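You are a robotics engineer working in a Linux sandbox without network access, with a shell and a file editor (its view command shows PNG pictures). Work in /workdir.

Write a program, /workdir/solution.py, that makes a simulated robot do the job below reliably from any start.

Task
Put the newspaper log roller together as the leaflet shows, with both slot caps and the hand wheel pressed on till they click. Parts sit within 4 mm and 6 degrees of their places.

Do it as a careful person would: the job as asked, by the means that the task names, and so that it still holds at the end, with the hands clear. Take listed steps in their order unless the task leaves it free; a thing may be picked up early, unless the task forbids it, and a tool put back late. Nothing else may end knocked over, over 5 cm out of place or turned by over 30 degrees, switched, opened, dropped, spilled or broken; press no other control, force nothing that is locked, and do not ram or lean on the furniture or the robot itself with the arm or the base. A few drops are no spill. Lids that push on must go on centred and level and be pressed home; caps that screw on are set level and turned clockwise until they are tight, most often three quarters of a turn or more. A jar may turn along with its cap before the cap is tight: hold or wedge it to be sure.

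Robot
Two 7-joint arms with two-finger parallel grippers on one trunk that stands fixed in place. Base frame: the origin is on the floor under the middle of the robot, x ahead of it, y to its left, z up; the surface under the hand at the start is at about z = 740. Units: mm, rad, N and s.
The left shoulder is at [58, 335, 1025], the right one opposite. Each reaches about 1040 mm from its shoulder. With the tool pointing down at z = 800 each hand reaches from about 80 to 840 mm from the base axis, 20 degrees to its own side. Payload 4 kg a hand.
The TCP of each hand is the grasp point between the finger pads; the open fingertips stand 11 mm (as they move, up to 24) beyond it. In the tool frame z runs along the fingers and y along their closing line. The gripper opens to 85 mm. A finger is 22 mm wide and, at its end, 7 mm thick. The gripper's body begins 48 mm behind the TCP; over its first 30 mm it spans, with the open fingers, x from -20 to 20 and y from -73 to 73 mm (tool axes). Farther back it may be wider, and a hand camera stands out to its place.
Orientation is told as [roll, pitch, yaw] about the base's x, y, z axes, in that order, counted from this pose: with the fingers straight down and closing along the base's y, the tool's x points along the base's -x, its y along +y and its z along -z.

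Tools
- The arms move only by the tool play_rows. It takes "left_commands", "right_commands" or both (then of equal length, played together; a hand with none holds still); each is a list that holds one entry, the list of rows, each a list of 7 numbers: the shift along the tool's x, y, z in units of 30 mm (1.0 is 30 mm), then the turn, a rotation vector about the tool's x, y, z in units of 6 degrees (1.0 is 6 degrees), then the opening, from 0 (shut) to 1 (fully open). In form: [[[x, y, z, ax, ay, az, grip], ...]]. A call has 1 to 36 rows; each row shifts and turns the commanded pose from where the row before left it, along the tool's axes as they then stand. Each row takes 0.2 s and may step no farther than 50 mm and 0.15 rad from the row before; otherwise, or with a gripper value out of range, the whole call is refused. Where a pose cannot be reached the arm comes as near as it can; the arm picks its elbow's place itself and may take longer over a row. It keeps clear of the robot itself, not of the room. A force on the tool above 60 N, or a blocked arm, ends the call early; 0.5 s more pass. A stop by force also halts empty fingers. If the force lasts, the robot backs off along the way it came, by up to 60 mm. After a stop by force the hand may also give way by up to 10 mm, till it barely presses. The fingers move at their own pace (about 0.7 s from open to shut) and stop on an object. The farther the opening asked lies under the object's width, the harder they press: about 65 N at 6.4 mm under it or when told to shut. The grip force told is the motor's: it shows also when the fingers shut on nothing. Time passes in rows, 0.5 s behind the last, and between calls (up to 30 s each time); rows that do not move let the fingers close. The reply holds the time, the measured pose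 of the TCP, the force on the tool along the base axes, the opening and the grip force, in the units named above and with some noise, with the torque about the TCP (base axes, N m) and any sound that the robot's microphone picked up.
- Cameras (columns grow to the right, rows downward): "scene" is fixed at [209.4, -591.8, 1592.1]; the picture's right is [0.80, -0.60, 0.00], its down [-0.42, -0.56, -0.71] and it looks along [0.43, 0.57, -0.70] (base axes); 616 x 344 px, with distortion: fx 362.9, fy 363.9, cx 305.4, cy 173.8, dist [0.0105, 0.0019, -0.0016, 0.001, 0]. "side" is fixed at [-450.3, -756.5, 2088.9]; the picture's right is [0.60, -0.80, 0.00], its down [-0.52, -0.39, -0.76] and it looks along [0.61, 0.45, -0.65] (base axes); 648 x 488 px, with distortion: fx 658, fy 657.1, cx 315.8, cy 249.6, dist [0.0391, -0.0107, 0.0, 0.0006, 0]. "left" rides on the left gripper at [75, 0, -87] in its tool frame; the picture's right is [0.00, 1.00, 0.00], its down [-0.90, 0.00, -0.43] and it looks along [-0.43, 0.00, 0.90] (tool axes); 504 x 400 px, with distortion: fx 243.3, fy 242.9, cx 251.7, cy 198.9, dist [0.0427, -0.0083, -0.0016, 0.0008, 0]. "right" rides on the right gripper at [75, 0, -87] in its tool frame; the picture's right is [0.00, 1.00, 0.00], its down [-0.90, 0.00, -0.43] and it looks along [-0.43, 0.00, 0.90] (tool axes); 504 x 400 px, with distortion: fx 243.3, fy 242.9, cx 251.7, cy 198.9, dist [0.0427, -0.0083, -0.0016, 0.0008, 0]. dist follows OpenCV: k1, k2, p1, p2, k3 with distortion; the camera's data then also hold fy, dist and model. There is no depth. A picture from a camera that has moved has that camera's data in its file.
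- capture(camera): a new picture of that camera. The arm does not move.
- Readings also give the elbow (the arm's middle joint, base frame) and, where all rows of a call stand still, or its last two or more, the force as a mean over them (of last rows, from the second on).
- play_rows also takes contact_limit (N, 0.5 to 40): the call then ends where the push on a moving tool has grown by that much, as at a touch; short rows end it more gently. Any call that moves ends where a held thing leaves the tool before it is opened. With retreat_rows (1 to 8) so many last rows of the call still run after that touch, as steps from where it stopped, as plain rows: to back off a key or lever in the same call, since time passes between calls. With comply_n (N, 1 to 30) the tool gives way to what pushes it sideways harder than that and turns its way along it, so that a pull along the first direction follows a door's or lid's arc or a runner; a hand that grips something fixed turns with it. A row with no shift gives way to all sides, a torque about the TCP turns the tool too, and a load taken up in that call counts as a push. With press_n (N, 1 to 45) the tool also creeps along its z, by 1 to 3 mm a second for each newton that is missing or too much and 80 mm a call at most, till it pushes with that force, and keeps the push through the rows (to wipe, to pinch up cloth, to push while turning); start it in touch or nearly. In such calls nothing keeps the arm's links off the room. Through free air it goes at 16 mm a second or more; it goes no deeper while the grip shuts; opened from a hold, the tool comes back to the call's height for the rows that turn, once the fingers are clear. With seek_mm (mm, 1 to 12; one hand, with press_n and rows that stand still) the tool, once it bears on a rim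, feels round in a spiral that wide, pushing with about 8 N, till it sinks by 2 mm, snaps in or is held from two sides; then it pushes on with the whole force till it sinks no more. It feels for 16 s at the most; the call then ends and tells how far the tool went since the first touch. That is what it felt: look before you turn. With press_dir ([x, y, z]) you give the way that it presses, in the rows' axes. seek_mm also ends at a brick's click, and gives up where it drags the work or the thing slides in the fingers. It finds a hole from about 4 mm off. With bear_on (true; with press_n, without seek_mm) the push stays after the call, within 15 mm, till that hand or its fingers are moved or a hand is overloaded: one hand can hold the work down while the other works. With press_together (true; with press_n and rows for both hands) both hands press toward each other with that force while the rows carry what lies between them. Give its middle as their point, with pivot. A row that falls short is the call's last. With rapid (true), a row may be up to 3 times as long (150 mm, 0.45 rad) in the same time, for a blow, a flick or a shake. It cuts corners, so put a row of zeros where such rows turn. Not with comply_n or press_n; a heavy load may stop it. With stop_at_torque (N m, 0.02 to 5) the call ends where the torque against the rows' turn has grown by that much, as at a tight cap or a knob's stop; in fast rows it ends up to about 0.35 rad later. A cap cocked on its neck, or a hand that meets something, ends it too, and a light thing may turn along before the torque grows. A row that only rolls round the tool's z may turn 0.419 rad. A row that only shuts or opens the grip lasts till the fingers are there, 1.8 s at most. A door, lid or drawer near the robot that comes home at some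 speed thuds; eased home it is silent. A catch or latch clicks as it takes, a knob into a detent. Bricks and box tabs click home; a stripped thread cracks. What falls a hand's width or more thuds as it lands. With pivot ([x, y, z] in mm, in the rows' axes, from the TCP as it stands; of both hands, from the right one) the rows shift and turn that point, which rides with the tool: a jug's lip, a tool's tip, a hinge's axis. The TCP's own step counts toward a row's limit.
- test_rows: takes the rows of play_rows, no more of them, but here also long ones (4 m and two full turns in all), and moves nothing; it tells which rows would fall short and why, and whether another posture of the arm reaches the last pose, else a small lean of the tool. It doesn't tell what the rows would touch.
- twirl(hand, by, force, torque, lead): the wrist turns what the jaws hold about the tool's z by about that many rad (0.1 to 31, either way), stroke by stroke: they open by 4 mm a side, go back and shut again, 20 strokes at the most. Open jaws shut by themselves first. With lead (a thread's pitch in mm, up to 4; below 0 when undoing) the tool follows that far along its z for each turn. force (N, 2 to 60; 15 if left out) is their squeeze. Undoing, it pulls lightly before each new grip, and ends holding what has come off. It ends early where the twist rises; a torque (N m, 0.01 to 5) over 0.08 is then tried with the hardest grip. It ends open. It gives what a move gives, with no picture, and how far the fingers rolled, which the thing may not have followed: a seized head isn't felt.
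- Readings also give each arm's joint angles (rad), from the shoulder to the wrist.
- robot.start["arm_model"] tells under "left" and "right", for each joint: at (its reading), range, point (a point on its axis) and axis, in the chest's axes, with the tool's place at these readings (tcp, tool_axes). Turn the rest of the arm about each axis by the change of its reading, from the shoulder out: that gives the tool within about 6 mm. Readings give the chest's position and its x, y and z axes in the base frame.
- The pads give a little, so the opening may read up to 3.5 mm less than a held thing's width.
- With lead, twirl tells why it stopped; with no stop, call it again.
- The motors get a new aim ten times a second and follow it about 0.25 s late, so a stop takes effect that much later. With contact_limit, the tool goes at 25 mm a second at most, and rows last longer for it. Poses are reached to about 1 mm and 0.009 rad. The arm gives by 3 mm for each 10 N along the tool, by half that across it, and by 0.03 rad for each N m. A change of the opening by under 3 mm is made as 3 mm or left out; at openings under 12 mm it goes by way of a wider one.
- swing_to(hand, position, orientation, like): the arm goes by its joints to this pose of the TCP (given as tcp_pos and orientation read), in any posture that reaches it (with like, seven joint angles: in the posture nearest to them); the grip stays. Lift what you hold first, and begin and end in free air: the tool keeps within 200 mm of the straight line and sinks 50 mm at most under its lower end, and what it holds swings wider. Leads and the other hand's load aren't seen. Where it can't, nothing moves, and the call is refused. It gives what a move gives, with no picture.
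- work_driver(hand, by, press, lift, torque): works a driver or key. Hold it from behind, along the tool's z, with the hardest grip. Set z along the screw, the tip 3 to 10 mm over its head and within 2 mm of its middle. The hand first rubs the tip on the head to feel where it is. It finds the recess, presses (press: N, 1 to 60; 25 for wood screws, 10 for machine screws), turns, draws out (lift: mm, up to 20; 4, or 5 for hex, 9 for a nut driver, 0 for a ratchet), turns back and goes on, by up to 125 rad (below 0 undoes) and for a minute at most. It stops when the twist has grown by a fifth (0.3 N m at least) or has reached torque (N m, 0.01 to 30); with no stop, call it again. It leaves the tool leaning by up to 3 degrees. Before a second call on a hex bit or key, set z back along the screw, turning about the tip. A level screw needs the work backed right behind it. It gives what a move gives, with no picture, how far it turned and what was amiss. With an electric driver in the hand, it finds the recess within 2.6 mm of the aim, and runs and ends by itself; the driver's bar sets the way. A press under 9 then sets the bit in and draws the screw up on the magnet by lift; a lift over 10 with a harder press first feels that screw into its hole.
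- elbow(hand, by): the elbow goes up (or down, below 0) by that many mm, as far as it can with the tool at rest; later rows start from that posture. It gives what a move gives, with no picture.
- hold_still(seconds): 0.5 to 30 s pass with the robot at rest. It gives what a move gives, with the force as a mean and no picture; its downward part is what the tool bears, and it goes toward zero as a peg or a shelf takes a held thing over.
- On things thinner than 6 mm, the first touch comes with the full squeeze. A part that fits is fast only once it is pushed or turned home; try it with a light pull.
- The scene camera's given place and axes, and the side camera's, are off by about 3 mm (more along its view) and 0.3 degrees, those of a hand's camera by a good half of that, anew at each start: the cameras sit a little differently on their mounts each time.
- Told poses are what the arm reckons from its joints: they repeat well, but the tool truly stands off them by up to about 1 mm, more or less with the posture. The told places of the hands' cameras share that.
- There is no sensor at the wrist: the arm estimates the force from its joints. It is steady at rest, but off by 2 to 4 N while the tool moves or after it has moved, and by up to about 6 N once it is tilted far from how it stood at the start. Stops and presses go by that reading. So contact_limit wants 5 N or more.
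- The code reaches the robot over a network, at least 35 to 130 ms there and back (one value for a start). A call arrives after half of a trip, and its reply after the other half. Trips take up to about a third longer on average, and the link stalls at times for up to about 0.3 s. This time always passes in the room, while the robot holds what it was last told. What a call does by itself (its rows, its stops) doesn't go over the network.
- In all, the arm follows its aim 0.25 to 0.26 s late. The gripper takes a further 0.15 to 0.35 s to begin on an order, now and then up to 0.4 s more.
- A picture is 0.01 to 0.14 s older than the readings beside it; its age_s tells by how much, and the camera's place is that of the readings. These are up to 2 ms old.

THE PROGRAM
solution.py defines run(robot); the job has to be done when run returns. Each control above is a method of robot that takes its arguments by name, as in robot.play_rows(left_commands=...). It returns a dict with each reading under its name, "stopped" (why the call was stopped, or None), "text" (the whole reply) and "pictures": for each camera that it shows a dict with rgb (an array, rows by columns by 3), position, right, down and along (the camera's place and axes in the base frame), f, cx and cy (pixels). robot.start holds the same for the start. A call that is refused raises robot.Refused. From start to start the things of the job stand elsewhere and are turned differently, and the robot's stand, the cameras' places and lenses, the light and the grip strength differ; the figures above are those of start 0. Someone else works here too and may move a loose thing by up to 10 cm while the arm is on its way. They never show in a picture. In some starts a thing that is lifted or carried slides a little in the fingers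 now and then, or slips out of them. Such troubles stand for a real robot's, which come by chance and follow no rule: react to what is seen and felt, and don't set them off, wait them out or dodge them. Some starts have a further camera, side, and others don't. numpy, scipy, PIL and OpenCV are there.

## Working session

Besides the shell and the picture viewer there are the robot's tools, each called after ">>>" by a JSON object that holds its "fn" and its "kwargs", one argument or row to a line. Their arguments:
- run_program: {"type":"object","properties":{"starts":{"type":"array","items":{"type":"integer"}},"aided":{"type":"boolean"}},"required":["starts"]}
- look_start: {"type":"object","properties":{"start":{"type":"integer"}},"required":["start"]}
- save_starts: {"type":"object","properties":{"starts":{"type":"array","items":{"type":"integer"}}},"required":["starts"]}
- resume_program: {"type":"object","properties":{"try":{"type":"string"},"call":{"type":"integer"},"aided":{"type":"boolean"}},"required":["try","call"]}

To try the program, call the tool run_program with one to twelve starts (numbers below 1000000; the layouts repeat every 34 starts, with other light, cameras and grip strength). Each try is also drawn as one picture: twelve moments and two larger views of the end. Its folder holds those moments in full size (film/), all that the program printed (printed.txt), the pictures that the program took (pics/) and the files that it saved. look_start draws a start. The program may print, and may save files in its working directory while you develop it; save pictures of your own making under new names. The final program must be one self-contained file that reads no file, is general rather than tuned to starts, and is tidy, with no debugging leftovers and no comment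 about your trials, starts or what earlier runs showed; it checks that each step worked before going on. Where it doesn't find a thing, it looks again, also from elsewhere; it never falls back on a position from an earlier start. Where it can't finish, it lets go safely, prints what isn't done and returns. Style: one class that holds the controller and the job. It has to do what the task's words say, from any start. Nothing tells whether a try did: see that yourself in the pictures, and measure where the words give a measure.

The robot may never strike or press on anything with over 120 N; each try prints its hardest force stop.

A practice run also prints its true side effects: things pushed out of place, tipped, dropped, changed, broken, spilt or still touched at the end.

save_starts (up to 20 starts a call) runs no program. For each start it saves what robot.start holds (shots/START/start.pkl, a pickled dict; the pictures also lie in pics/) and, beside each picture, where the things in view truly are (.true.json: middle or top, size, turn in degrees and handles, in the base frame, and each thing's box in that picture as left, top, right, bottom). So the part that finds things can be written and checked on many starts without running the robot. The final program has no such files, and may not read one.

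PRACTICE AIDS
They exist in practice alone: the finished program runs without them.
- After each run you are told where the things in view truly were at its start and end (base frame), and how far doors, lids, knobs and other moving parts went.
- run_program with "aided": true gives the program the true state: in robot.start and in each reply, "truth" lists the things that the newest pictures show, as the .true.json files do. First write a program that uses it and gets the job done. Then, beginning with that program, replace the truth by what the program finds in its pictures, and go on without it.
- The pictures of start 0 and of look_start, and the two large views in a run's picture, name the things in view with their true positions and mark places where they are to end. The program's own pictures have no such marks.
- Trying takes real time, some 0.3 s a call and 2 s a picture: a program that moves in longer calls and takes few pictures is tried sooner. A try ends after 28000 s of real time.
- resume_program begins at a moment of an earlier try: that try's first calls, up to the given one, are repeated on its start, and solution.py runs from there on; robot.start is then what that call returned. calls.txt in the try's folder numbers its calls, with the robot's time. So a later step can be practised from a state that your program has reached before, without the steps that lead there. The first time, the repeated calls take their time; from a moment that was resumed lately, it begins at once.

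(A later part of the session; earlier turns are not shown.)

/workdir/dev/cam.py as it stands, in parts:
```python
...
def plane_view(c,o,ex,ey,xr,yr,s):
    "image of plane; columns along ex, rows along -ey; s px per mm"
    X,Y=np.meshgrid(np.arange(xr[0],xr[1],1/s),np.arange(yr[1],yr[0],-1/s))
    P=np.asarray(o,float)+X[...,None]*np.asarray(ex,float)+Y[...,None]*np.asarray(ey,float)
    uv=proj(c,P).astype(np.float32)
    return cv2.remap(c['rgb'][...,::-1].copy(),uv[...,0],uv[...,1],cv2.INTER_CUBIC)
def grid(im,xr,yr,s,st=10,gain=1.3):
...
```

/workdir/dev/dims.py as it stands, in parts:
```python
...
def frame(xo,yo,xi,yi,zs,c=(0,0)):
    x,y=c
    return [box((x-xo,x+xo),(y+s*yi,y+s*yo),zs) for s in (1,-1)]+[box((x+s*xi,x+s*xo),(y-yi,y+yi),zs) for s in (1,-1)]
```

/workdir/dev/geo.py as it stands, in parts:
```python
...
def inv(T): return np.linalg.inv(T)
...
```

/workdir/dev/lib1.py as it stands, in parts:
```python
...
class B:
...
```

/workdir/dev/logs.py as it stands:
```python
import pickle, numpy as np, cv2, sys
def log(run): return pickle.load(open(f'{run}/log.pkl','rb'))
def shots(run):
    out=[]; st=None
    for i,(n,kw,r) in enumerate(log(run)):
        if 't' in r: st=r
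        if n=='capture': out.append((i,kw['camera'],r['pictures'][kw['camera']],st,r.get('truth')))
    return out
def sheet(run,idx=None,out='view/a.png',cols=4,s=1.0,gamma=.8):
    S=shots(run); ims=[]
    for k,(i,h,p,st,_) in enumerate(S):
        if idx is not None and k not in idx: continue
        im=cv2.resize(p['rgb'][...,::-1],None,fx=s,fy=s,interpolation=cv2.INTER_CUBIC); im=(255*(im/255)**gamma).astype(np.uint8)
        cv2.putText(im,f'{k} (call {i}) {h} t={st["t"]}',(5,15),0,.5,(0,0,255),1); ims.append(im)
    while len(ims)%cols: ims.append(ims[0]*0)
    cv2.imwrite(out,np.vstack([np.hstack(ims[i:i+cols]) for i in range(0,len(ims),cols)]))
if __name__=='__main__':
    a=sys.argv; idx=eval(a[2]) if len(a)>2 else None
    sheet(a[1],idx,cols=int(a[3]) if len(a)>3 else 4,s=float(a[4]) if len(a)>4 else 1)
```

>>> {"fn": "run_program", "kwargs": {
  "starts": [0,1,2,4,5,13,15,17,25,27,28,30],
  "aided": true
}}

```text
start 0: the program ran to its end; ended at 35 s after 22 calls; force stops 0; side effects: none; picture: runs/010_start0/film.png
truly, at the start (base frame, mm): side cheek middle [817.0, 378.0, 808.0], turned -101.0 degrees; side cheek middle [807.0, 327.0, 808.0], turned -101.0 degrees; water trough middle [556.0, 241.0, 754.0], turned -3.0 degrees; feed board middle [442.0, 436.0, 746.0], turned -74.0 degrees; winding spindle middle [538.0, -191.0, 759.0], turned -101.0 degrees; pressure roller middle [514.0, -244.0, 764.0], turned -101.0 degrees; slot cap middle [689.0, 221.0, 748.0], turned 75.0 degrees; slot cap middle [429.0, 72.0, 748.0], turned -61.0 degrees; hand wheel middle [735.0, -398.0, 772.0], turned -11.0 degrees; shaft rest middle [520.0, -216.0, 752.0], turned -101.0 degrees; cheek holder middle [812.0, 352.0, 753.0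], turned -101.0 degrees
truly, at the end (base frame, mm): side cheek middle [817.0, 378.0, 808.0], turned -101.0 degrees; side cheek middle [807.0, 327.0, 808.0], turned -101.0 degrees; water trough middle [556.0, 241.0, 754.0], turned -3.0 degrees; feed board middle [442.0, 436.0, 746.0], turned -74.0 degrees; winding spindle middle [538.0, -191.0, 759.0], turned -101.0 degrees; pressure roller middle [514.0, -244.0, 764.0], turned -101.0 degrees; slot cap middle [689.0, 221.0, 748.0], turned 75.0 degrees; slot cap middle [429.0, 72.0, 748.0], turned -61.0 degrees; hand wheel middle [735.0, -398.0, 772.0], turned -11.0 degrees; cheek holder middle [812.0, 352.0, 753.0], turned -101.0 degrees; leaflet middle [895.0, -99.0, 873.0], turned -94.0 degrees; shaft rest middle [520.0, -216.0, 752.0], turned -101.0 degrees
cpu 0.2 calls 23 pictures 10

start 1: the program ran to its end; ended at 34 s after 22 calls; force stops 0; side effects: none; picture: runs/010_start1/film.png
truly, at the start (base frame, mm): side cheek middle [741.0, 420.0, 808.0], turned -104.0 degrees; side cheek middle [729.0, 370.0, 808.0], turned -104.0 degrees; water trough middle [453.0, 7.0, 754.0], turned 52.0 degrees; feed board middle [806.0, 248.0, 746.0], turned 175.0 degrees; winding spindle middle [552.0, -231.0, 759.0], turned -92.0 degrees; pressure roller middle [537.0, -286.0, 764.0], turned -92.0 degrees; slot cap middle [483.0, 204.0, 748.0], turned -160.0 degrees; slot cap middle [505.0, 328.0, 748.0], turned -169.0 degrees; hand wheel middle [655.0, -387.0, 772.0], turned -29.0 degrees; shaft rest middle [538.0, -258.0, 752.0], turned -92.0 degrees
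truly, at the end (base frame, mm): side cheek middle [741.0, 420.0, 808.0], turned -104.0 degrees; side cheek middle [729.0, 370.0, 808.0], turned -104.0 degrees; water trough middle [453.0, 7.0, 754.0], turned 52.0 degrees; feed board middle [806.0, 248.0, 746.0], turned 175.0 degrees; winding spindle middle [552.0, -231.0, 759.0], turned -92.0 degrees; pressure roller middle [537.0, -286.0, 764.0], turned -92.0 degrees; slot cap middle [483.0, 204.0, 748.0], turned -160.0 degrees; slot cap middle [505.0, 328.0, 748.0], turned -169.0 degrees; hand wheel middle [655.0, -387.0, 772.0], turned -29.0 degrees; cheek holder middle [735.0, 395.0, 753.0], turned -104.0 degrees; leaflet middle [881.0, -112.0, 873.0], turned -84.0 degrees; shaft rest middle [538.0, -258.0, 752.0], turned -92.0 degrees
cpu 0.2 calls 23 pictures 10

start 2: the program ran to its end; ended at 35 s after 22 calls; force stops 0; side effects: none; picture: runs/010_start2/film.png
truly, at the start (base frame, mm): side cheek middle [786.0, 300.0, 808.0], turned -122.0 degrees; side cheek middle [758.0, 256.0, 808.0], turned -122.0 degrees; water trough middle [414.0, -5.0, 754.0], turned 116.0 degrees; feed board middle [386.0, 271.0, 746.0], turned 93.0 degrees; winding spindle middle [663.0, -295.0, 759.0], turned -85.0 degrees; pressure roller middle [655.0, -352.0, 764.0], turned -85.0 degrees; slot cap middle [693.0, 111.0, 748.0], turned -171.0 degrees; slot cap middle [518.0, 313.0, 748.0], turned -165.0 degrees; hand wheel middle [685.0, -514.0, 772.0], turned -33.0 degrees
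truly, at the end (base frame, mm): side cheek middle [786.0, 300.0, 808.0], turned -122.0 degrees; side cheek middle [758.0, 256.0, 808.0], turned -122.0 degrees; water trough middle [414.0, -5.0, 754.0], turned 116.0 degrees; feed board middle [386.0, 271.0, 746.0], turned 93.0 degrees; winding spindle middle [663.0, -295.0, 759.0], turned -85.0 degrees; pressure roller middle [655.0, -352.0, 764.0], turned -85.0 degrees; slot cap middle [693.0, 111.0, 748.0], turned -171.0 degrees; slot cap middle [518.0, 313.0, 748.0], turned -165.0 degrees; hand wheel middle [685.0, -514.0, 772.0], turned -33.0 degrees; cheek holder middle [772.0, 278.0, 753.0], turned -122.0 degrees
cpu 0.2 calls 23 pictures 10

start 4: the program ran to its end; ended at 35 s after 22 calls; force stops 0; side effects: none; picture: runs/010_start4/film.png
truly, at the start (base frame, mm): side cheek middle [692.0, 413.0, 808.0], turned -122.0 degrees; side cheek middle [664.0, 369.0, 808.0], turned -122.0 degrees; water trough middle [625.0, 208.0, 754.0], turned 6.0 degrees; feed board middle [756.0, 288.0, 746.0], turned 180.0 degrees; winding spindle middle [530.0, -198.0, 759.0], turned -104.0 degrees; pressure roller middle [504.0, -249.0, 764.0], turned -104.0 degrees; slot cap middle [793.0, 432.0, 748.0], turned 28.0 degrees; slot cap middle [498.0, 484.0, 748.0], turned 105.0 degrees; hand wheel middle [705.0, -405.0, 772.0], turned -17.0 degrees; shaft rest middle [510.0, -222.0, 752.0], turned -104.0 degrees; cheek holder middle [678.0, 391.0, 753.0], turned -122.0 degrees
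truly, at the end (base frame, mm): side cheek middle [692.0, 413.0, 808.0], turned -122.0 degrees; side cheek middle [664.0, 369.0, 808.0], turned -122.0 degrees; water trough middle [625.0, 208.0, 754.0], turned 6.0 degrees; feed board middle [756.0, 288.0, 746.0], turned 180.0 degrees; winding spindle middle [530.0, -198.0, 759.0], turned -104.0 degrees; pressure roller middle [504.0, -249.0, 764.0], turned -104.0 degrees; slot cap middle [793.0, 432.0, 748.0], turned 28.0 degrees; slot cap middle [498.0, 484.0, 748.0], turned 105.0 degrees; hand wheel middle [705.0, -405.0, 772.0], turned -17.0 degrees; cheek holder middle [678.0, 391.0, 753.0], turned -122.0 degrees; leaflet middle [883.0, -11.0, 873.0], turned -99.0 degrees; shaft rest middle [510.0, -222.0, 752.0], turned -104.0 degrees
cpu 0.2 calls 23 pictures 10

start 5: the program ran to its end; ended at 36 s after 22 calls; force stops 0; side effects: none; picture: runs/010_start5/film.png
truly, at the start (base frame, mm): side cheek middle [666.0, 366.0, 808.0], turned -118.0 degrees; side cheek middle [642.0, 320.0, 808.0], turned -118.0 degrees; water trough middle [824.0, 113.0, 754.0], turned 95.0 degrees; feed board middle [543.0, 519.0, 746.0], turned -74.0 degrees; winding spindle middle [683.0, -166.0, 759.0], turned -104.0 degrees; pressure roller middle [656.0, -217.0, 764.0], turned -104.0 degrees; slot cap middle [775.0, 278.0, 748.0], turned 91.0 degrees; slot cap middle [482.0, 157.0, 748.0], turned -40.0 degrees; hand wheel middle [619.0, -325.0, 772.0], turned -24.0 degrees; shaft rest middle [663.0, -190.0, 752.0], turned -104.0 degrees; wheel rest middle [616.0, -331.0, 749.0], turned -114.0 degrees; cheek holder middle [654.0, 343.0, 753.0], turned -118.0 degrees
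truly, at the end (base frame, mm): side cheek middle [666.0, 366.0, 808.0], turned -118.0 degrees; side cheek middle [642.0, 320.0, 808.0], turned -118.0 degrees; water trough middle [824.0, 113.0, 754.0], turned 95.0 degrees; feed board middle [543.0, 519.0, 746.0], turned -74.0 degrees; winding spindle middle [683.0, -166.0, 759.0], turned -104.0 degrees; pressure roller middle [656.0, -217.0, 764.0], turned -104.0 degrees; slot cap middle [775.0, 278.0, 748.0], turned 91.0 degrees; slot cap middle [482.0, 157.0, 748.0], turned -40.0 degrees; hand wheel middle [619.0, -325.0, 772.0], turned -24.0 degrees; cheek holder middle [654.0, 343.0, 753.0], turned -118.0 degrees; leaflet middle [984.0, 10.0, 873.0], turned -88.0 degrees; shaft rest middle [663.0, -190.0, 752.0], turned -104.0 degrees; wheel rest middle [616.0, -331.0, 749.0], turned -114.0 degrees
cpu 0.2 calls 23 pictures 10

start 13: the program ran to its end; ended at 34 s after 22 calls; force stops 0; side effects: none; picture: runs/010_start13/film.png
truly, at the start (base frame, mm): side cheek middle [703.0, 381.0, 808.0], turned -82.0 degrees; side cheek middle [710.0, 330.0, 808.0], turned -82.0 degrees; water trough middle [686.0, 192.0, 754.0], turned -14.0 degrees; feed board middle [810.0, 360.0, 746.0], turned -81.0 degrees; winding spindle middle [647.0, -260.0, 759.0], turned -104.0 degrees; pressure roller middle [621.0, -311.0, 764.0], turned -104.0 degrees; slot cap middle [541.0, 63.0, 748.0], turned 36.0 degrees; slot cap middle [548.0, 349.0, 748.0], turned 112.0 degrees; hand wheel middle [630.0, -445.0, 772.0], turned 1.0 degrees; shaft rest middle [628.0, -284.0, 752.0], turned -104.0 degrees; cheek holder middle [706.0, 355.0, 753.0], turned -82.0 degrees; wheel rest middle [630.0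, -452.0, 749.0], turned -89.0 degrees
truly, at the end (base frame, mm): side cheek middle [703.0, 381.0, 808.0], turned -82.0 degrees; side cheek middle [710.0, 330.0, 808.0], turned -82.0 degrees; water trough middle [686.0, 192.0, 754.0], turned -14.0 degrees; feed board middle [810.0, 360.0, 746.0], turned -81.0 degrees; winding spindle middle [647.0, -260.0, 759.0], turned -104.0 degrees; pressure roller middle [621.0, -311.0, 764.0], turned -104.0 degrees; slot cap middle [541.0, 63.0, 748.0], turned 36.0 degrees; slot cap middle [548.0, 349.0, 748.0], turned 112.0 degrees; hand wheel middle [630.0, -445.0, 772.0], turned 1.0 degrees; cheek holder middle [706.0, 355.0, 753.0], turned -82.0 degrees; leaflet middle [937.0, -36.0, 873.0], turned -102.0 degrees; wheel rest middle [630.0, -452.0, 749.0], turned -89.0 degrees
cpu 0.2 calls 23 pictures 10

start 15: the program ran to its end; ended at 36 s after 22 calls; force stops 0; side effects: none; picture: runs/010_start15/film.png
truly, at the start (base frame, mm): side cheek middle [729.0, 466.0, 808.0], turned -90.0 degrees; side cheek middle [729.0, 414.0, 808.0], turned -90.0 degrees; water trough middle [852.0, 394.0, 754.0], turned -85.0 degrees; feed board middle [679.0, 316.0, 746.0], turned -26.0 degrees; winding spindle middle [684.0, -155.0, 759.0], turned -81.0 degrees; pressure roller middle [679.0, -212.0, 764.0], turned -81.0 degrees; slot cap middle [594.0, 449.0, 748.0], turned 58.0 degrees; slot cap middle [559.0, 521.0, 748.0], turned -112.0 degrees; hand wheel middle [590.0, -342.0, 772.0], turned -18.0 degrees; shaft rest middle [675.0, -184.0, 752.0], turned -81.0 degrees; wheel rest middle [587.0, -349.0, 749.0], turned -108.0 degrees
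truly, at the end (base frame, mm): side cheek middle [729.0, 466.0, 808.0], turned -90.0 degrees; side cheek middle [729.0, 414.0, 808.0], turned -90.0 degrees; water trough middle [852.0, 394.0, 754.0], turned -85.0 degrees; feed board middle [679.0, 316.0, 746.0], turned -26.0 degrees; winding spindle middle [684.0, -155.0, 759.0], turned -81.0 degrees; pressure roller middle [679.0, -212.0, 764.0], turned -81.0 degrees; slot cap middle [594.0, 449.0, 748.0], turned 58.0 degrees; slot cap middle [559.0, 521.0, 748.0], turned -112.0 degrees; hand wheel middle [590.0, -342.0, 772.0], turned -18.0 degrees; cheek holder middle [729.0, 440.0, 753.0], turned -90.0 degrees; leaflet middle [1003.0, 67.0, 873.0], turned -88.0 degrees; shaft rest middle [675.0, -184.0, 752.0], turned -81.0 degrees; wheel rest middle [587.0, -349.0, 749.0], turned -108.0 degrees
cpu 0.2 calls 23 pictures 10

start 17: the program ran to its end; ended at 34 s after 22 calls; force stops 0; side effects: none; picture: runs/010_start17/film.png
truly, at the start (base frame, mm): side cheek middle [555.0, 449.0, 808.0], turned -67.0 degrees; side cheek middle [575.0, 401.0, 808.0], turned -67.0 degrees; water trough middle [756.0, 158.0, 754.0], turned 93.0 degrees; feed board middle [451.0, 284.0, 746.0], turned 22.0 degrees; winding spindle middle [609.0, -220.0, 759.0], turned -97.0 degrees; pressure roller middle [589.0, -274.0, 764.0], turned -97.0 degrees; slot cap middle [476.0, -8.0, 748.0], turned 135.0 degrees; slot cap middle [821.0, 293.0, 748.0], turned -128.0 degrees; hand wheel middle [701.0, -385.0, 772.0], turned 0.0 degrees; shaft rest middle [592.0, -246.0, 752.0], turned -97.0 degrees; cheek holder middle [565.0, 425.0, 753.0], turned -67.0 degrees; wheel rest middle [701.0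, -392.0, 749.0], turned -90.0 degrees
truly, at the end (base frame, mm): side cheek middle [555.0, 449.0, 808.0], turned -67.0 degrees; side cheek middle [575.0, 401.0, 808.0], turned -67.0 degrees; water trough middle [756.0, 158.0, 754.0], turned 93.0 degrees; feed board middle [451.0, 284.0, 746.0], turned 22.0 degrees; winding spindle middle [609.0, -220.0, 759.0], turned -97.0 degrees; pressure roller middle [589.0, -274.0, 764.0], turned -97.0 degrees; slot cap middle [476.0, -8.0, 748.0], turned 135.0 degrees; slot cap middle [821.0, 293.0, 748.0], turned -128.0 degrees; hand wheel middle [701.0, -385.0, 772.0], turned 0.0 degrees; cheek holder middle [565.0, 425.0, 753.0], turned -67.0 degrees; leaflet middle [939.0, -14.0, 873.0], turned -83.0 degrees; shaft rest middle [592.0, -246.0, 752.0], turned -97.0 degrees
cpu 0.2 calls 23 pictures 10

start 25: the program ran to its end; ended at 35 s after 22 calls; force stops 0; side effects: none; picture: runs/010_start25/film.png
truly, at the start (base frame, mm): side cheek middle [792.0, 344.0, 808.0], turned -119.0 degrees; side cheek middle [767.0, 298.0, 808.0], turned -119.0 degrees; water trough middle [447.0, -88.0, 754.0], turned 129.0 degrees; feed board middle [822.0, 124.0, 746.0], turned 121.0 degrees; winding spindle middle [576.0, -298.0, 759.0], turned -94.0 degrees; pressure roller middle [559.0, -353.0, 764.0], turned -94.0 degrees; slot cap middle [617.0, 140.0, 748.0], turned -103.0 degrees; slot cap middle [510.0, 96.0, 748.0], turned 90.0 degrees; hand wheel middle [665.0, -504.0, 772.0], turned 28.0 degrees; shaft rest middle [561.0, -325.0, 752.0], turned -94.0 degrees; cheek holder middle [780.0, 321.0, 753.0], turned -119.0 degrees
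truly, at the end (base frame, mm): side cheek middle [792.0, 344.0, 808.0], turned -119.0 degrees; side cheek middle [767.0, 298.0, 808.0], turned -119.0 degrees; water trough middle [447.0, -88.0, 754.0], turned 129.0 degrees; feed board middle [822.0, 124.0, 746.0], turned 121.0 degrees; winding spindle middle [576.0, -298.0, 759.0], turned -94.0 degrees; pressure roller middle [559.0, -353.0, 764.0], turned -94.0 degrees; slot cap middle [617.0, 140.0, 748.0], turned -103.0 degrees; slot cap middle [510.0, 96.0, 748.0], turned 90.0 degrees; hand wheel middle [665.0, -504.0, 772.0], turned 28.0 degrees; cheek holder middle [780.0, 321.0, 753.0], turned -119.0 degrees; shaft rest middle [561.0, -325.0, 752.0], turned -94.0 degrees
cpu 0.2 calls 23 pictures 10

start 27: the program ran to its end; ended at 36 s after 22 calls; force stops 0; side effects: none; picture: runs/010_start27/film.png
truly, at the start (base frame, mm): side cheek middle [728.0, 512.0, 808.0], turned -86.0 degrees; side cheek middle [732.0, 460.0, 808.0], turned -86.0 degrees; water trough middle [623.0, 334.0, 754.0], turned -24.0 degrees; feed board middle [512.0, 598.0, 746.0], turned 27.0 degrees; winding spindle middle [710.0, -124.0, 759.0], turned -83.0 degrees; pressure roller middle [704.0, -181.0, 764.0], turned -83.0 degrees; slot cap middle [559.0, 508.0, 748.0], turned -75.0 degrees; slot cap middle [903.0, 540.0, 748.0], turned -47.0 degrees; hand wheel middle [578.0, -289.0, 772.0], turned -25.0 degrees; wheel rest middle [575.0, -295.0, 749.0], turned -115.0 degrees; shaft rest middle [700.0, -153.0, 752.0], turned -83.0 degrees
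truly, at the end (base frame, mm): side cheek middle [728.0, 512.0, 808.0], turned -86.0 degrees; side cheek middle [732.0, 460.0, 808.0], turned -86.0 degrees; water trough middle [623.0, 334.0, 754.0], turned -24.0 degrees; feed board middle [512.0, 598.0, 746.0], turned 27.0 degrees; winding spindle middle [710.0, -124.0, 759.0], turned -83.0 degrees; pressure roller middle [704.0, -181.0, 764.0], turned -83.0 degrees; slot cap middle [559.0, 508.0, 748.0], turned -75.0 degrees; slot cap middle [903.0, 540.0, 748.0], turned -47.0 degrees; hand wheel middle [578.0, -289.0, 772.0], turned -25.0 degrees; leaflet middle [969.0, 208.0, 873.0], turned -89.0 degrees; shaft rest middle [700.0, -153.0, 752.0], turned -83.0 degrees; cheek holder middle [730.0, 486.0, 753.0], turned -86.0 degrees; wheel rest middle [575.0, -295.0, 749.0], turned -115.0 degrees
cpu 0.2 calls 23 pictures 10

start 28: the program ran to its end; ended at 36 s after 22 calls; force stops 0; side effects: none; picture: runs/010_start28/film.png
truly, at the start (base frame, mm): side cheek middle [638.0, 251.0, 808.0], turned -87.0 degrees; side cheek middle [642.0, 199.0, 808.0], turned -87.0 degrees; water trough middle [519.0, 80.0, 754.0], turned 35.0 degrees; feed board middle [497.0, 386.0, 746.0], turned -13.0 degrees; winding spindle middle [661.0, -322.0, 759.0], turned -96.0 degrees; pressure roller middle [643.0, -377.0, 764.0], turned -96.0 degrees; slot cap middle [529.0, 275.0, 748.0], turned 132.0 degrees; slot cap middle [913.0, 128.0, 748.0], turned 149.0 degrees; hand wheel middle [730.0, -470.0, 772.0], turned 26.0 degrees; cheek holder middle [640.0, 225.0, 753.0], turned -87.0 degrees; shaft rest middle [646.0, -349.0, 752.0], turned -96.0 degrees
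truly, at the end (base frame, mm): side cheek middle [638.0, 251.0, 808.0], turned -87.0 degrees; side cheek middle [642.0, 199.0, 808.0], turned -87.0 degrees; water trough middle [519.0, 80.0, 754.0], turned 35.0 degrees; feed board middle [497.0, 386.0, 746.0], turned -13.0 degrees; winding spindle middle [661.0, -322.0, 759.0], turned -96.0 degrees; pressure roller middle [643.0, -377.0, 764.0], turned -96.0 degrees; slot cap middle [529.0, 275.0, 748.0], turned 132.0 degrees; slot cap middle [913.0, 128.0, 748.0], turned 149.0 degrees; hand wheel middle [730.0, -470.0, 772.0], turned 26.0 degrees; cheek holder middle [640.0, 225.0, 753.0], turned -87.0 degrees
cpu 0.2 calls 23 pictures 10

start 30: the program ran to its end; ended at 33 s after 22 calls; force stops 0; side effects: none; picture: runs/010_start30/film.png
truly, at the start (base frame, mm): side cheek middle [686.0, 456.0, 808.0], turned -87.0 degrees; side cheek middle [689.0, 404.0, 808.0], turned -87.0 degrees; water trough middle [453.0, 204.0, 754.0], turned -103.0 degrees; feed board middle [519.0, 448.0, 746.0], turned 166.0 degrees; winding spindle middle [633.0, -139.0, 759.0], turned -90.0 degrees; pressure roller middle [620.0, -195.0, 764.0], turned -90.0 degrees; slot cap middle [414.0, 545.0, 748.0], turned 46.0 degrees; slot cap middle [686.0, 297.0, 748.0], turned -18.0 degrees; hand wheel middle [679.0, -303.0, 772.0], turned -21.0 degrees; shaft rest middle [620.0, -167.0, 752.0], turned -90.0 degrees; cheek holder middle [687.0, 430.0, 753.0], turned -87.0 degrees; wheel rest middle [677.0, -309.0, 749.0], turned -111.0 degrees; leaflet middle [918.0, -58.0, 873.0], turned -91.0 degrees
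truly, at the end (base frame, mm): side cheek middle [686.0, 456.0, 808.0], turned -87.0 degrees; side cheek middle [689.0, 404.0, 808.0], turned -87.0 degrees; water trough middle [453.0, 204.0, 754.0], turned -103.0 degrees; feed board middle [519.0, 448.0, 746.0], turned 166.0 degrees; winding spindle middle [633.0, -139.0, 759.0], turned -90.0 degrees; pressure roller middle [620.0, -195.0, 764.0], turned -90.0 degrees; slot cap middle [414.0, 545.0, 748.0], turned 46.0 degrees; slot cap middle [686.0, 297.0, 748.0], turned -18.0 degrees; hand wheel middle [679.0, -303.0, 772.0], turned -21.0 degrees; cheek holder middle [687.0, 430.0, 753.0], turned -87.0 degrees; leaflet middle [918.0, -58.0, 873.0], turned -91.0 degrees; shaft rest middle [620.0, -167.0, 752.0], turned -90.0 degrees
cpu 0.2 calls 23 pictures 10
```

```bash
cd /workdir; ls runs; python3 dev/logs.py runs/010_start28 "range(10)" 4
```

```text
002_start1
004_start30
005_start30
006_start30
007_start30
008_start30
009_start0
009_start5
010_start0
010_start1
010_start13
010_start15
010_start17
010_start2
010_start25
010_start27
010_start28
010_start30
010_start4
010_start5
```

View /workdir/view/a.png

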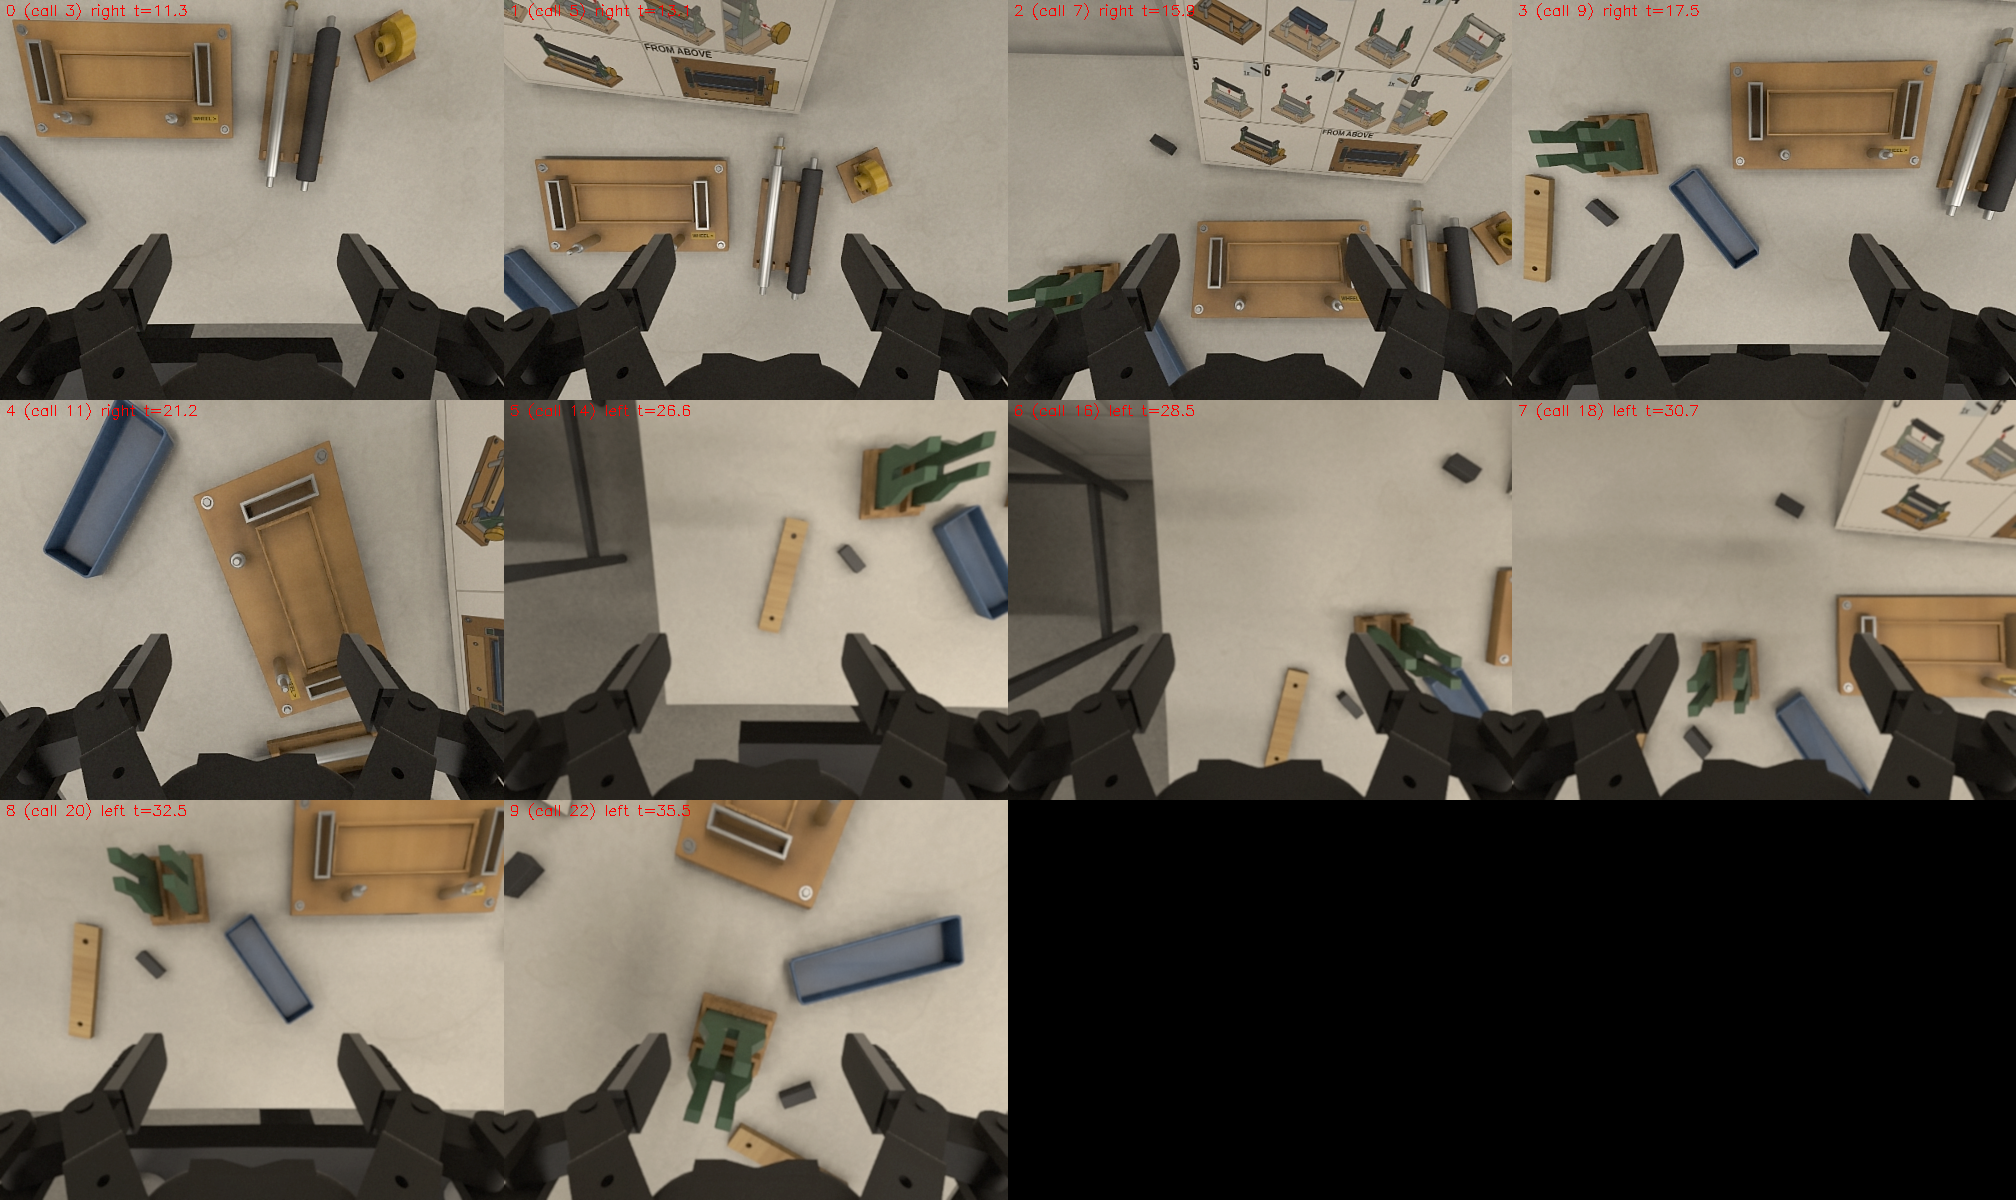

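```bash
cd /workdir; cat > src/a_geo.py <<'E'
"""Puts the newspaper log roller together as its leaflet shows.

Every thing is a few convex solids. The hand cameras find it by its colour and
outline and measure it by its edges. A grasp is chosen that suits both the
place where a part lies and the place where it belongs; over that place the
part is measured again in the fingers, and then it is lowered by feel.
Units are mm, rad and N; a pose is a 4 x 4 matrix in the robot's base frame.
"""
from functools import lru_cache
from itertools import product
from types import SimpleNamespace as Data

import cv2
import numpy as np
from numpy.linalg import inv, norm
from scipy.spatial import ConvexHull
from scipy.spatial.transform import Rotation

TABLE = 740.0
TABLE_AREA = ((250, 1000), (-720, 720))
UP = np.array([0.0, 0.0, 1.0])
HANDS = ('left', 'right')


# Poses and solids

def pose(shift=(0, 0, 0), turn=(0, 0, 0)):
    """The pose with this origin and this rotation vector."""
    T = np.eye(4)
    T[:3, :3] = cv2.Rodrigues(np.array(turn, float))[0]
    T[:3, 3] = shift
    return T


def turned(axis, degrees):
    return pose(turn=np.eye(3)[axis] * np.radians(degrees))


def carry(T, points):
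    return np.asarray(points, float) @ T[:3, :3].T + T[:3, 3]


def turn_of(T):
    return Rotation.from_matrix(T[:3, :3]).as_rotvec()


def apart(A, B):
    """The distance and the angle in degrees between two poses."""
    return norm(A[:3, 3] - B[:3, 3]), np.degrees(norm(turn_of(inv(A) @ B)))


def box(xs, ys, zs):
    return np.array(list(product(xs, ys, zs)), float)


def rod(axis, centre, radius, ends, sides=24):
    angles = np.arange(sides) * 2 * np.pi / sides
    radius /= np.sqrt(np.cos(np.pi / sides))
    ring = centre + radius * np.c_[np.cos(angles), np.sin(angles)]
    return np.vstack([np.insert(ring, axis, end, axis=1) for end in ends])


def rim(outer, inner, zs, y=0):
    """Four walls round a rectangle, given by its outer and inner half sizes."""
    return ([box((-outer[0], outer[0]), (y + s * inner[1], y + s * outer[1]), zs) for s in (1, -1)]
            + [box((s * inner[0], s * outer[0]), (y - inner[1], y + inner[1]), zs) for s in (1, -1)])


def faces(solid):
    planes = ConvexHull(solid).equations
    return planes[np.unique(planes.round(5), axis=0, return_index=True)[1]]


def edge_samples(solid, step):
    """Rows of: a point on an edge, the edge's direction, both faces' normals, a weight."""
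    hull = ConvexHull(solid)
    rows = []
    for face, neighbours in enumerate(hull.neighbors):
        for k, other in enumerate(neighbours):
            first, second = hull.equations[face, :3], hull.equations[other, :3]
            if other > face and first @ second < 0.99999:
                a, b = solid[np.delete(hull.simplices[face], k)]
                length = norm(b - a)
                count = max(1, int(length / step))
                rows += [[*(a + (i + 0.5) / count * (b - a)), *((b - a) / length), *first, *second,
                          min(1, length / step)] for i in range(count)]
    return np.array(rows)


def shape(body, trim=(), holes=(), step=3.0):
    """A model from the solids that have the thing's colour, its other solids and its holes."""
    solids = [*body, *trim]
    planes = [faces(solid) for solid in solids]
    rows = [edge_samples(hole, step) for hole in holes]
    for solid, own in zip(solids, planes):
        edges = edge_samples(solid, step)
        for other in planes:
            if other is not own:
                edges = edges[(edges[:, :3] @ other[:, :3].T + other[:, 3]).max(1) > 0.01]
        rows.append(edges)
    rows = np.vstack(rows)
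    corners = np.vstack(body)
    low, high = corners.min(0), corners.max(0)
    inside = np.random.default_rng(0).uniform(low, high, (6000, 3))
    inside = inside[gap(stack(planes[:len(body)]), inside) < -0.5][:150]
    return Data(body=body, solids=solids, planes=planes, walls=stack(planes), core=inside,
                points=rows[:, :3], along=rows[:, 3:6], normals=(rows[:, 6:9], rows[:, 9:12]),
                weight=rows[:, 12], smooth=(rows[:, 6:9] * rows[:, 9:12]).sum(1) > 0.85,
                centre=(low + high) / 2, radius=norm(np.vstack(solids) - (low + high) / 2, axis=1).max())


def stack(planes):
    """The face planes of several convex solids, made ready for gap() and hidden()."""
    return Data(planes=np.vstack(planes), starts=np.cumsum([0] + [len(p) for p in planes[:-1]]))


def walls_of(things):
    """The faces of these things and of the table."""
    planes = [np.array([[0, 0, 1, -TABLE]])]
    for thing in things:
        back = inv(thing.T)
        planes += [p @ back for p in thing.shape.planes]
    return stack(planes)


def gap(walls, points):
    """How far each point is at least from the solids; below zero inside one."""
    heights = points @ walls.planes[:, :3].T + walls.planes[:, 3]
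    return np.maximum.reduceat(heights, walls.starts, axis=1).min(1)


def hidden(walls, points, eye, grow):
    """Which points the solids, grown by so much, hide from the eye."""
    near = points @ walls.planes[:, :3].T + walls.planes[:, 3] - grow
    far = walls.planes[:, :3] @ eye + walls.planes[:, 3] - grow
    crossing = near / np.where(near == far, 1, near - far)
    enters = np.where(near > 0, np.where(far > 0, 2, crossing), 0)
    leaves = np.where((near <= 0) & (far > 0), crossing, 1)
    return (np.maximum.reduceat(enters, walls.starts, axis=1)
            < np.minimum.reduceat(leaves, walls.starts, axis=1)).any(1)

E
cat > dev/u3.py <<'E'
import sys; sys.path.insert(0,'dev')
from logs import *; from cam import *
ims=[]
for s in (0,1,4,5,13,17):
    S=shots(f'runs/010_start{s}'); L=[t for x in S for t in x[4] if t['name']=='leaflet'][0]
    a=np.radians(L['yaw']+90); ex=np.array([np.cos(a),np.sin(a),0]); ey=np.array([-np.sin(a),np.cos(a),0]); sl=np.radians(63)
    o=np.array([*L['centre'][:2],740])-96.5*ex
    im=plane_view(S[2][2],o,-ey,ex*np.cos(sl)+[0,0,np.sin(sl)],(-230,230),(-20,120),2); ims.append(grid(im,(-230,230),(-20,120),2,20)); print(L)
cv2.imwrite('view/a.png',np.vstack([np.hstack(ims[i:i+2]) for i in (0,2,4)]))
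E
python3 dev/u3.py
```

```text
{'name': 'leaflet', 'centre': [895.0, -99.0, 873.0], 'size': [420.0, 193.0, 265.0], 'yaw': -94.0, 'tilt': 0, 'foot_top_z': [740.0, 1005.0]}
{'name': 'leaflet', 'centre': [881.0, -112.0, 873.0], 'size': [420.0, 193.0, 265.0], 'yaw': -84.0, 'tilt': 0, 'foot_top_z': [740.0, 1005.0]}
{'name': 'leaflet', 'centre': [883.0, -11.0, 873.0], 'size': [420.0, 193.0, 265.0], 'yaw': -99.0, 'tilt': 0, 'foot_top_z': [740.0, 1005.0]}
{'name': 'leaflet', 'centre': [984.0, 10.0, 873.0], 'size': [420.0, 193.0, 265.0], 'yaw': -88.0, 'tilt': 0, 'foot_top_z': [740.0, 1005.0]}
{'name': 'leaflet', 'centre': [937.0, -36.0, 873.0], 'size': [420.0, 193.0, 265.0], 'yaw': -102.0, 'tilt': 0, 'foot_top_z': [740.0, 1005.0]}
{'name': 'leaflet', 'centre': [939.0, -14.0, 873.0], 'size': [420.0, 193.0, 265.0], 'yaw': -83.0, 'tilt': 0, 'foot_top_z': [740.0, 1005.0]}
```

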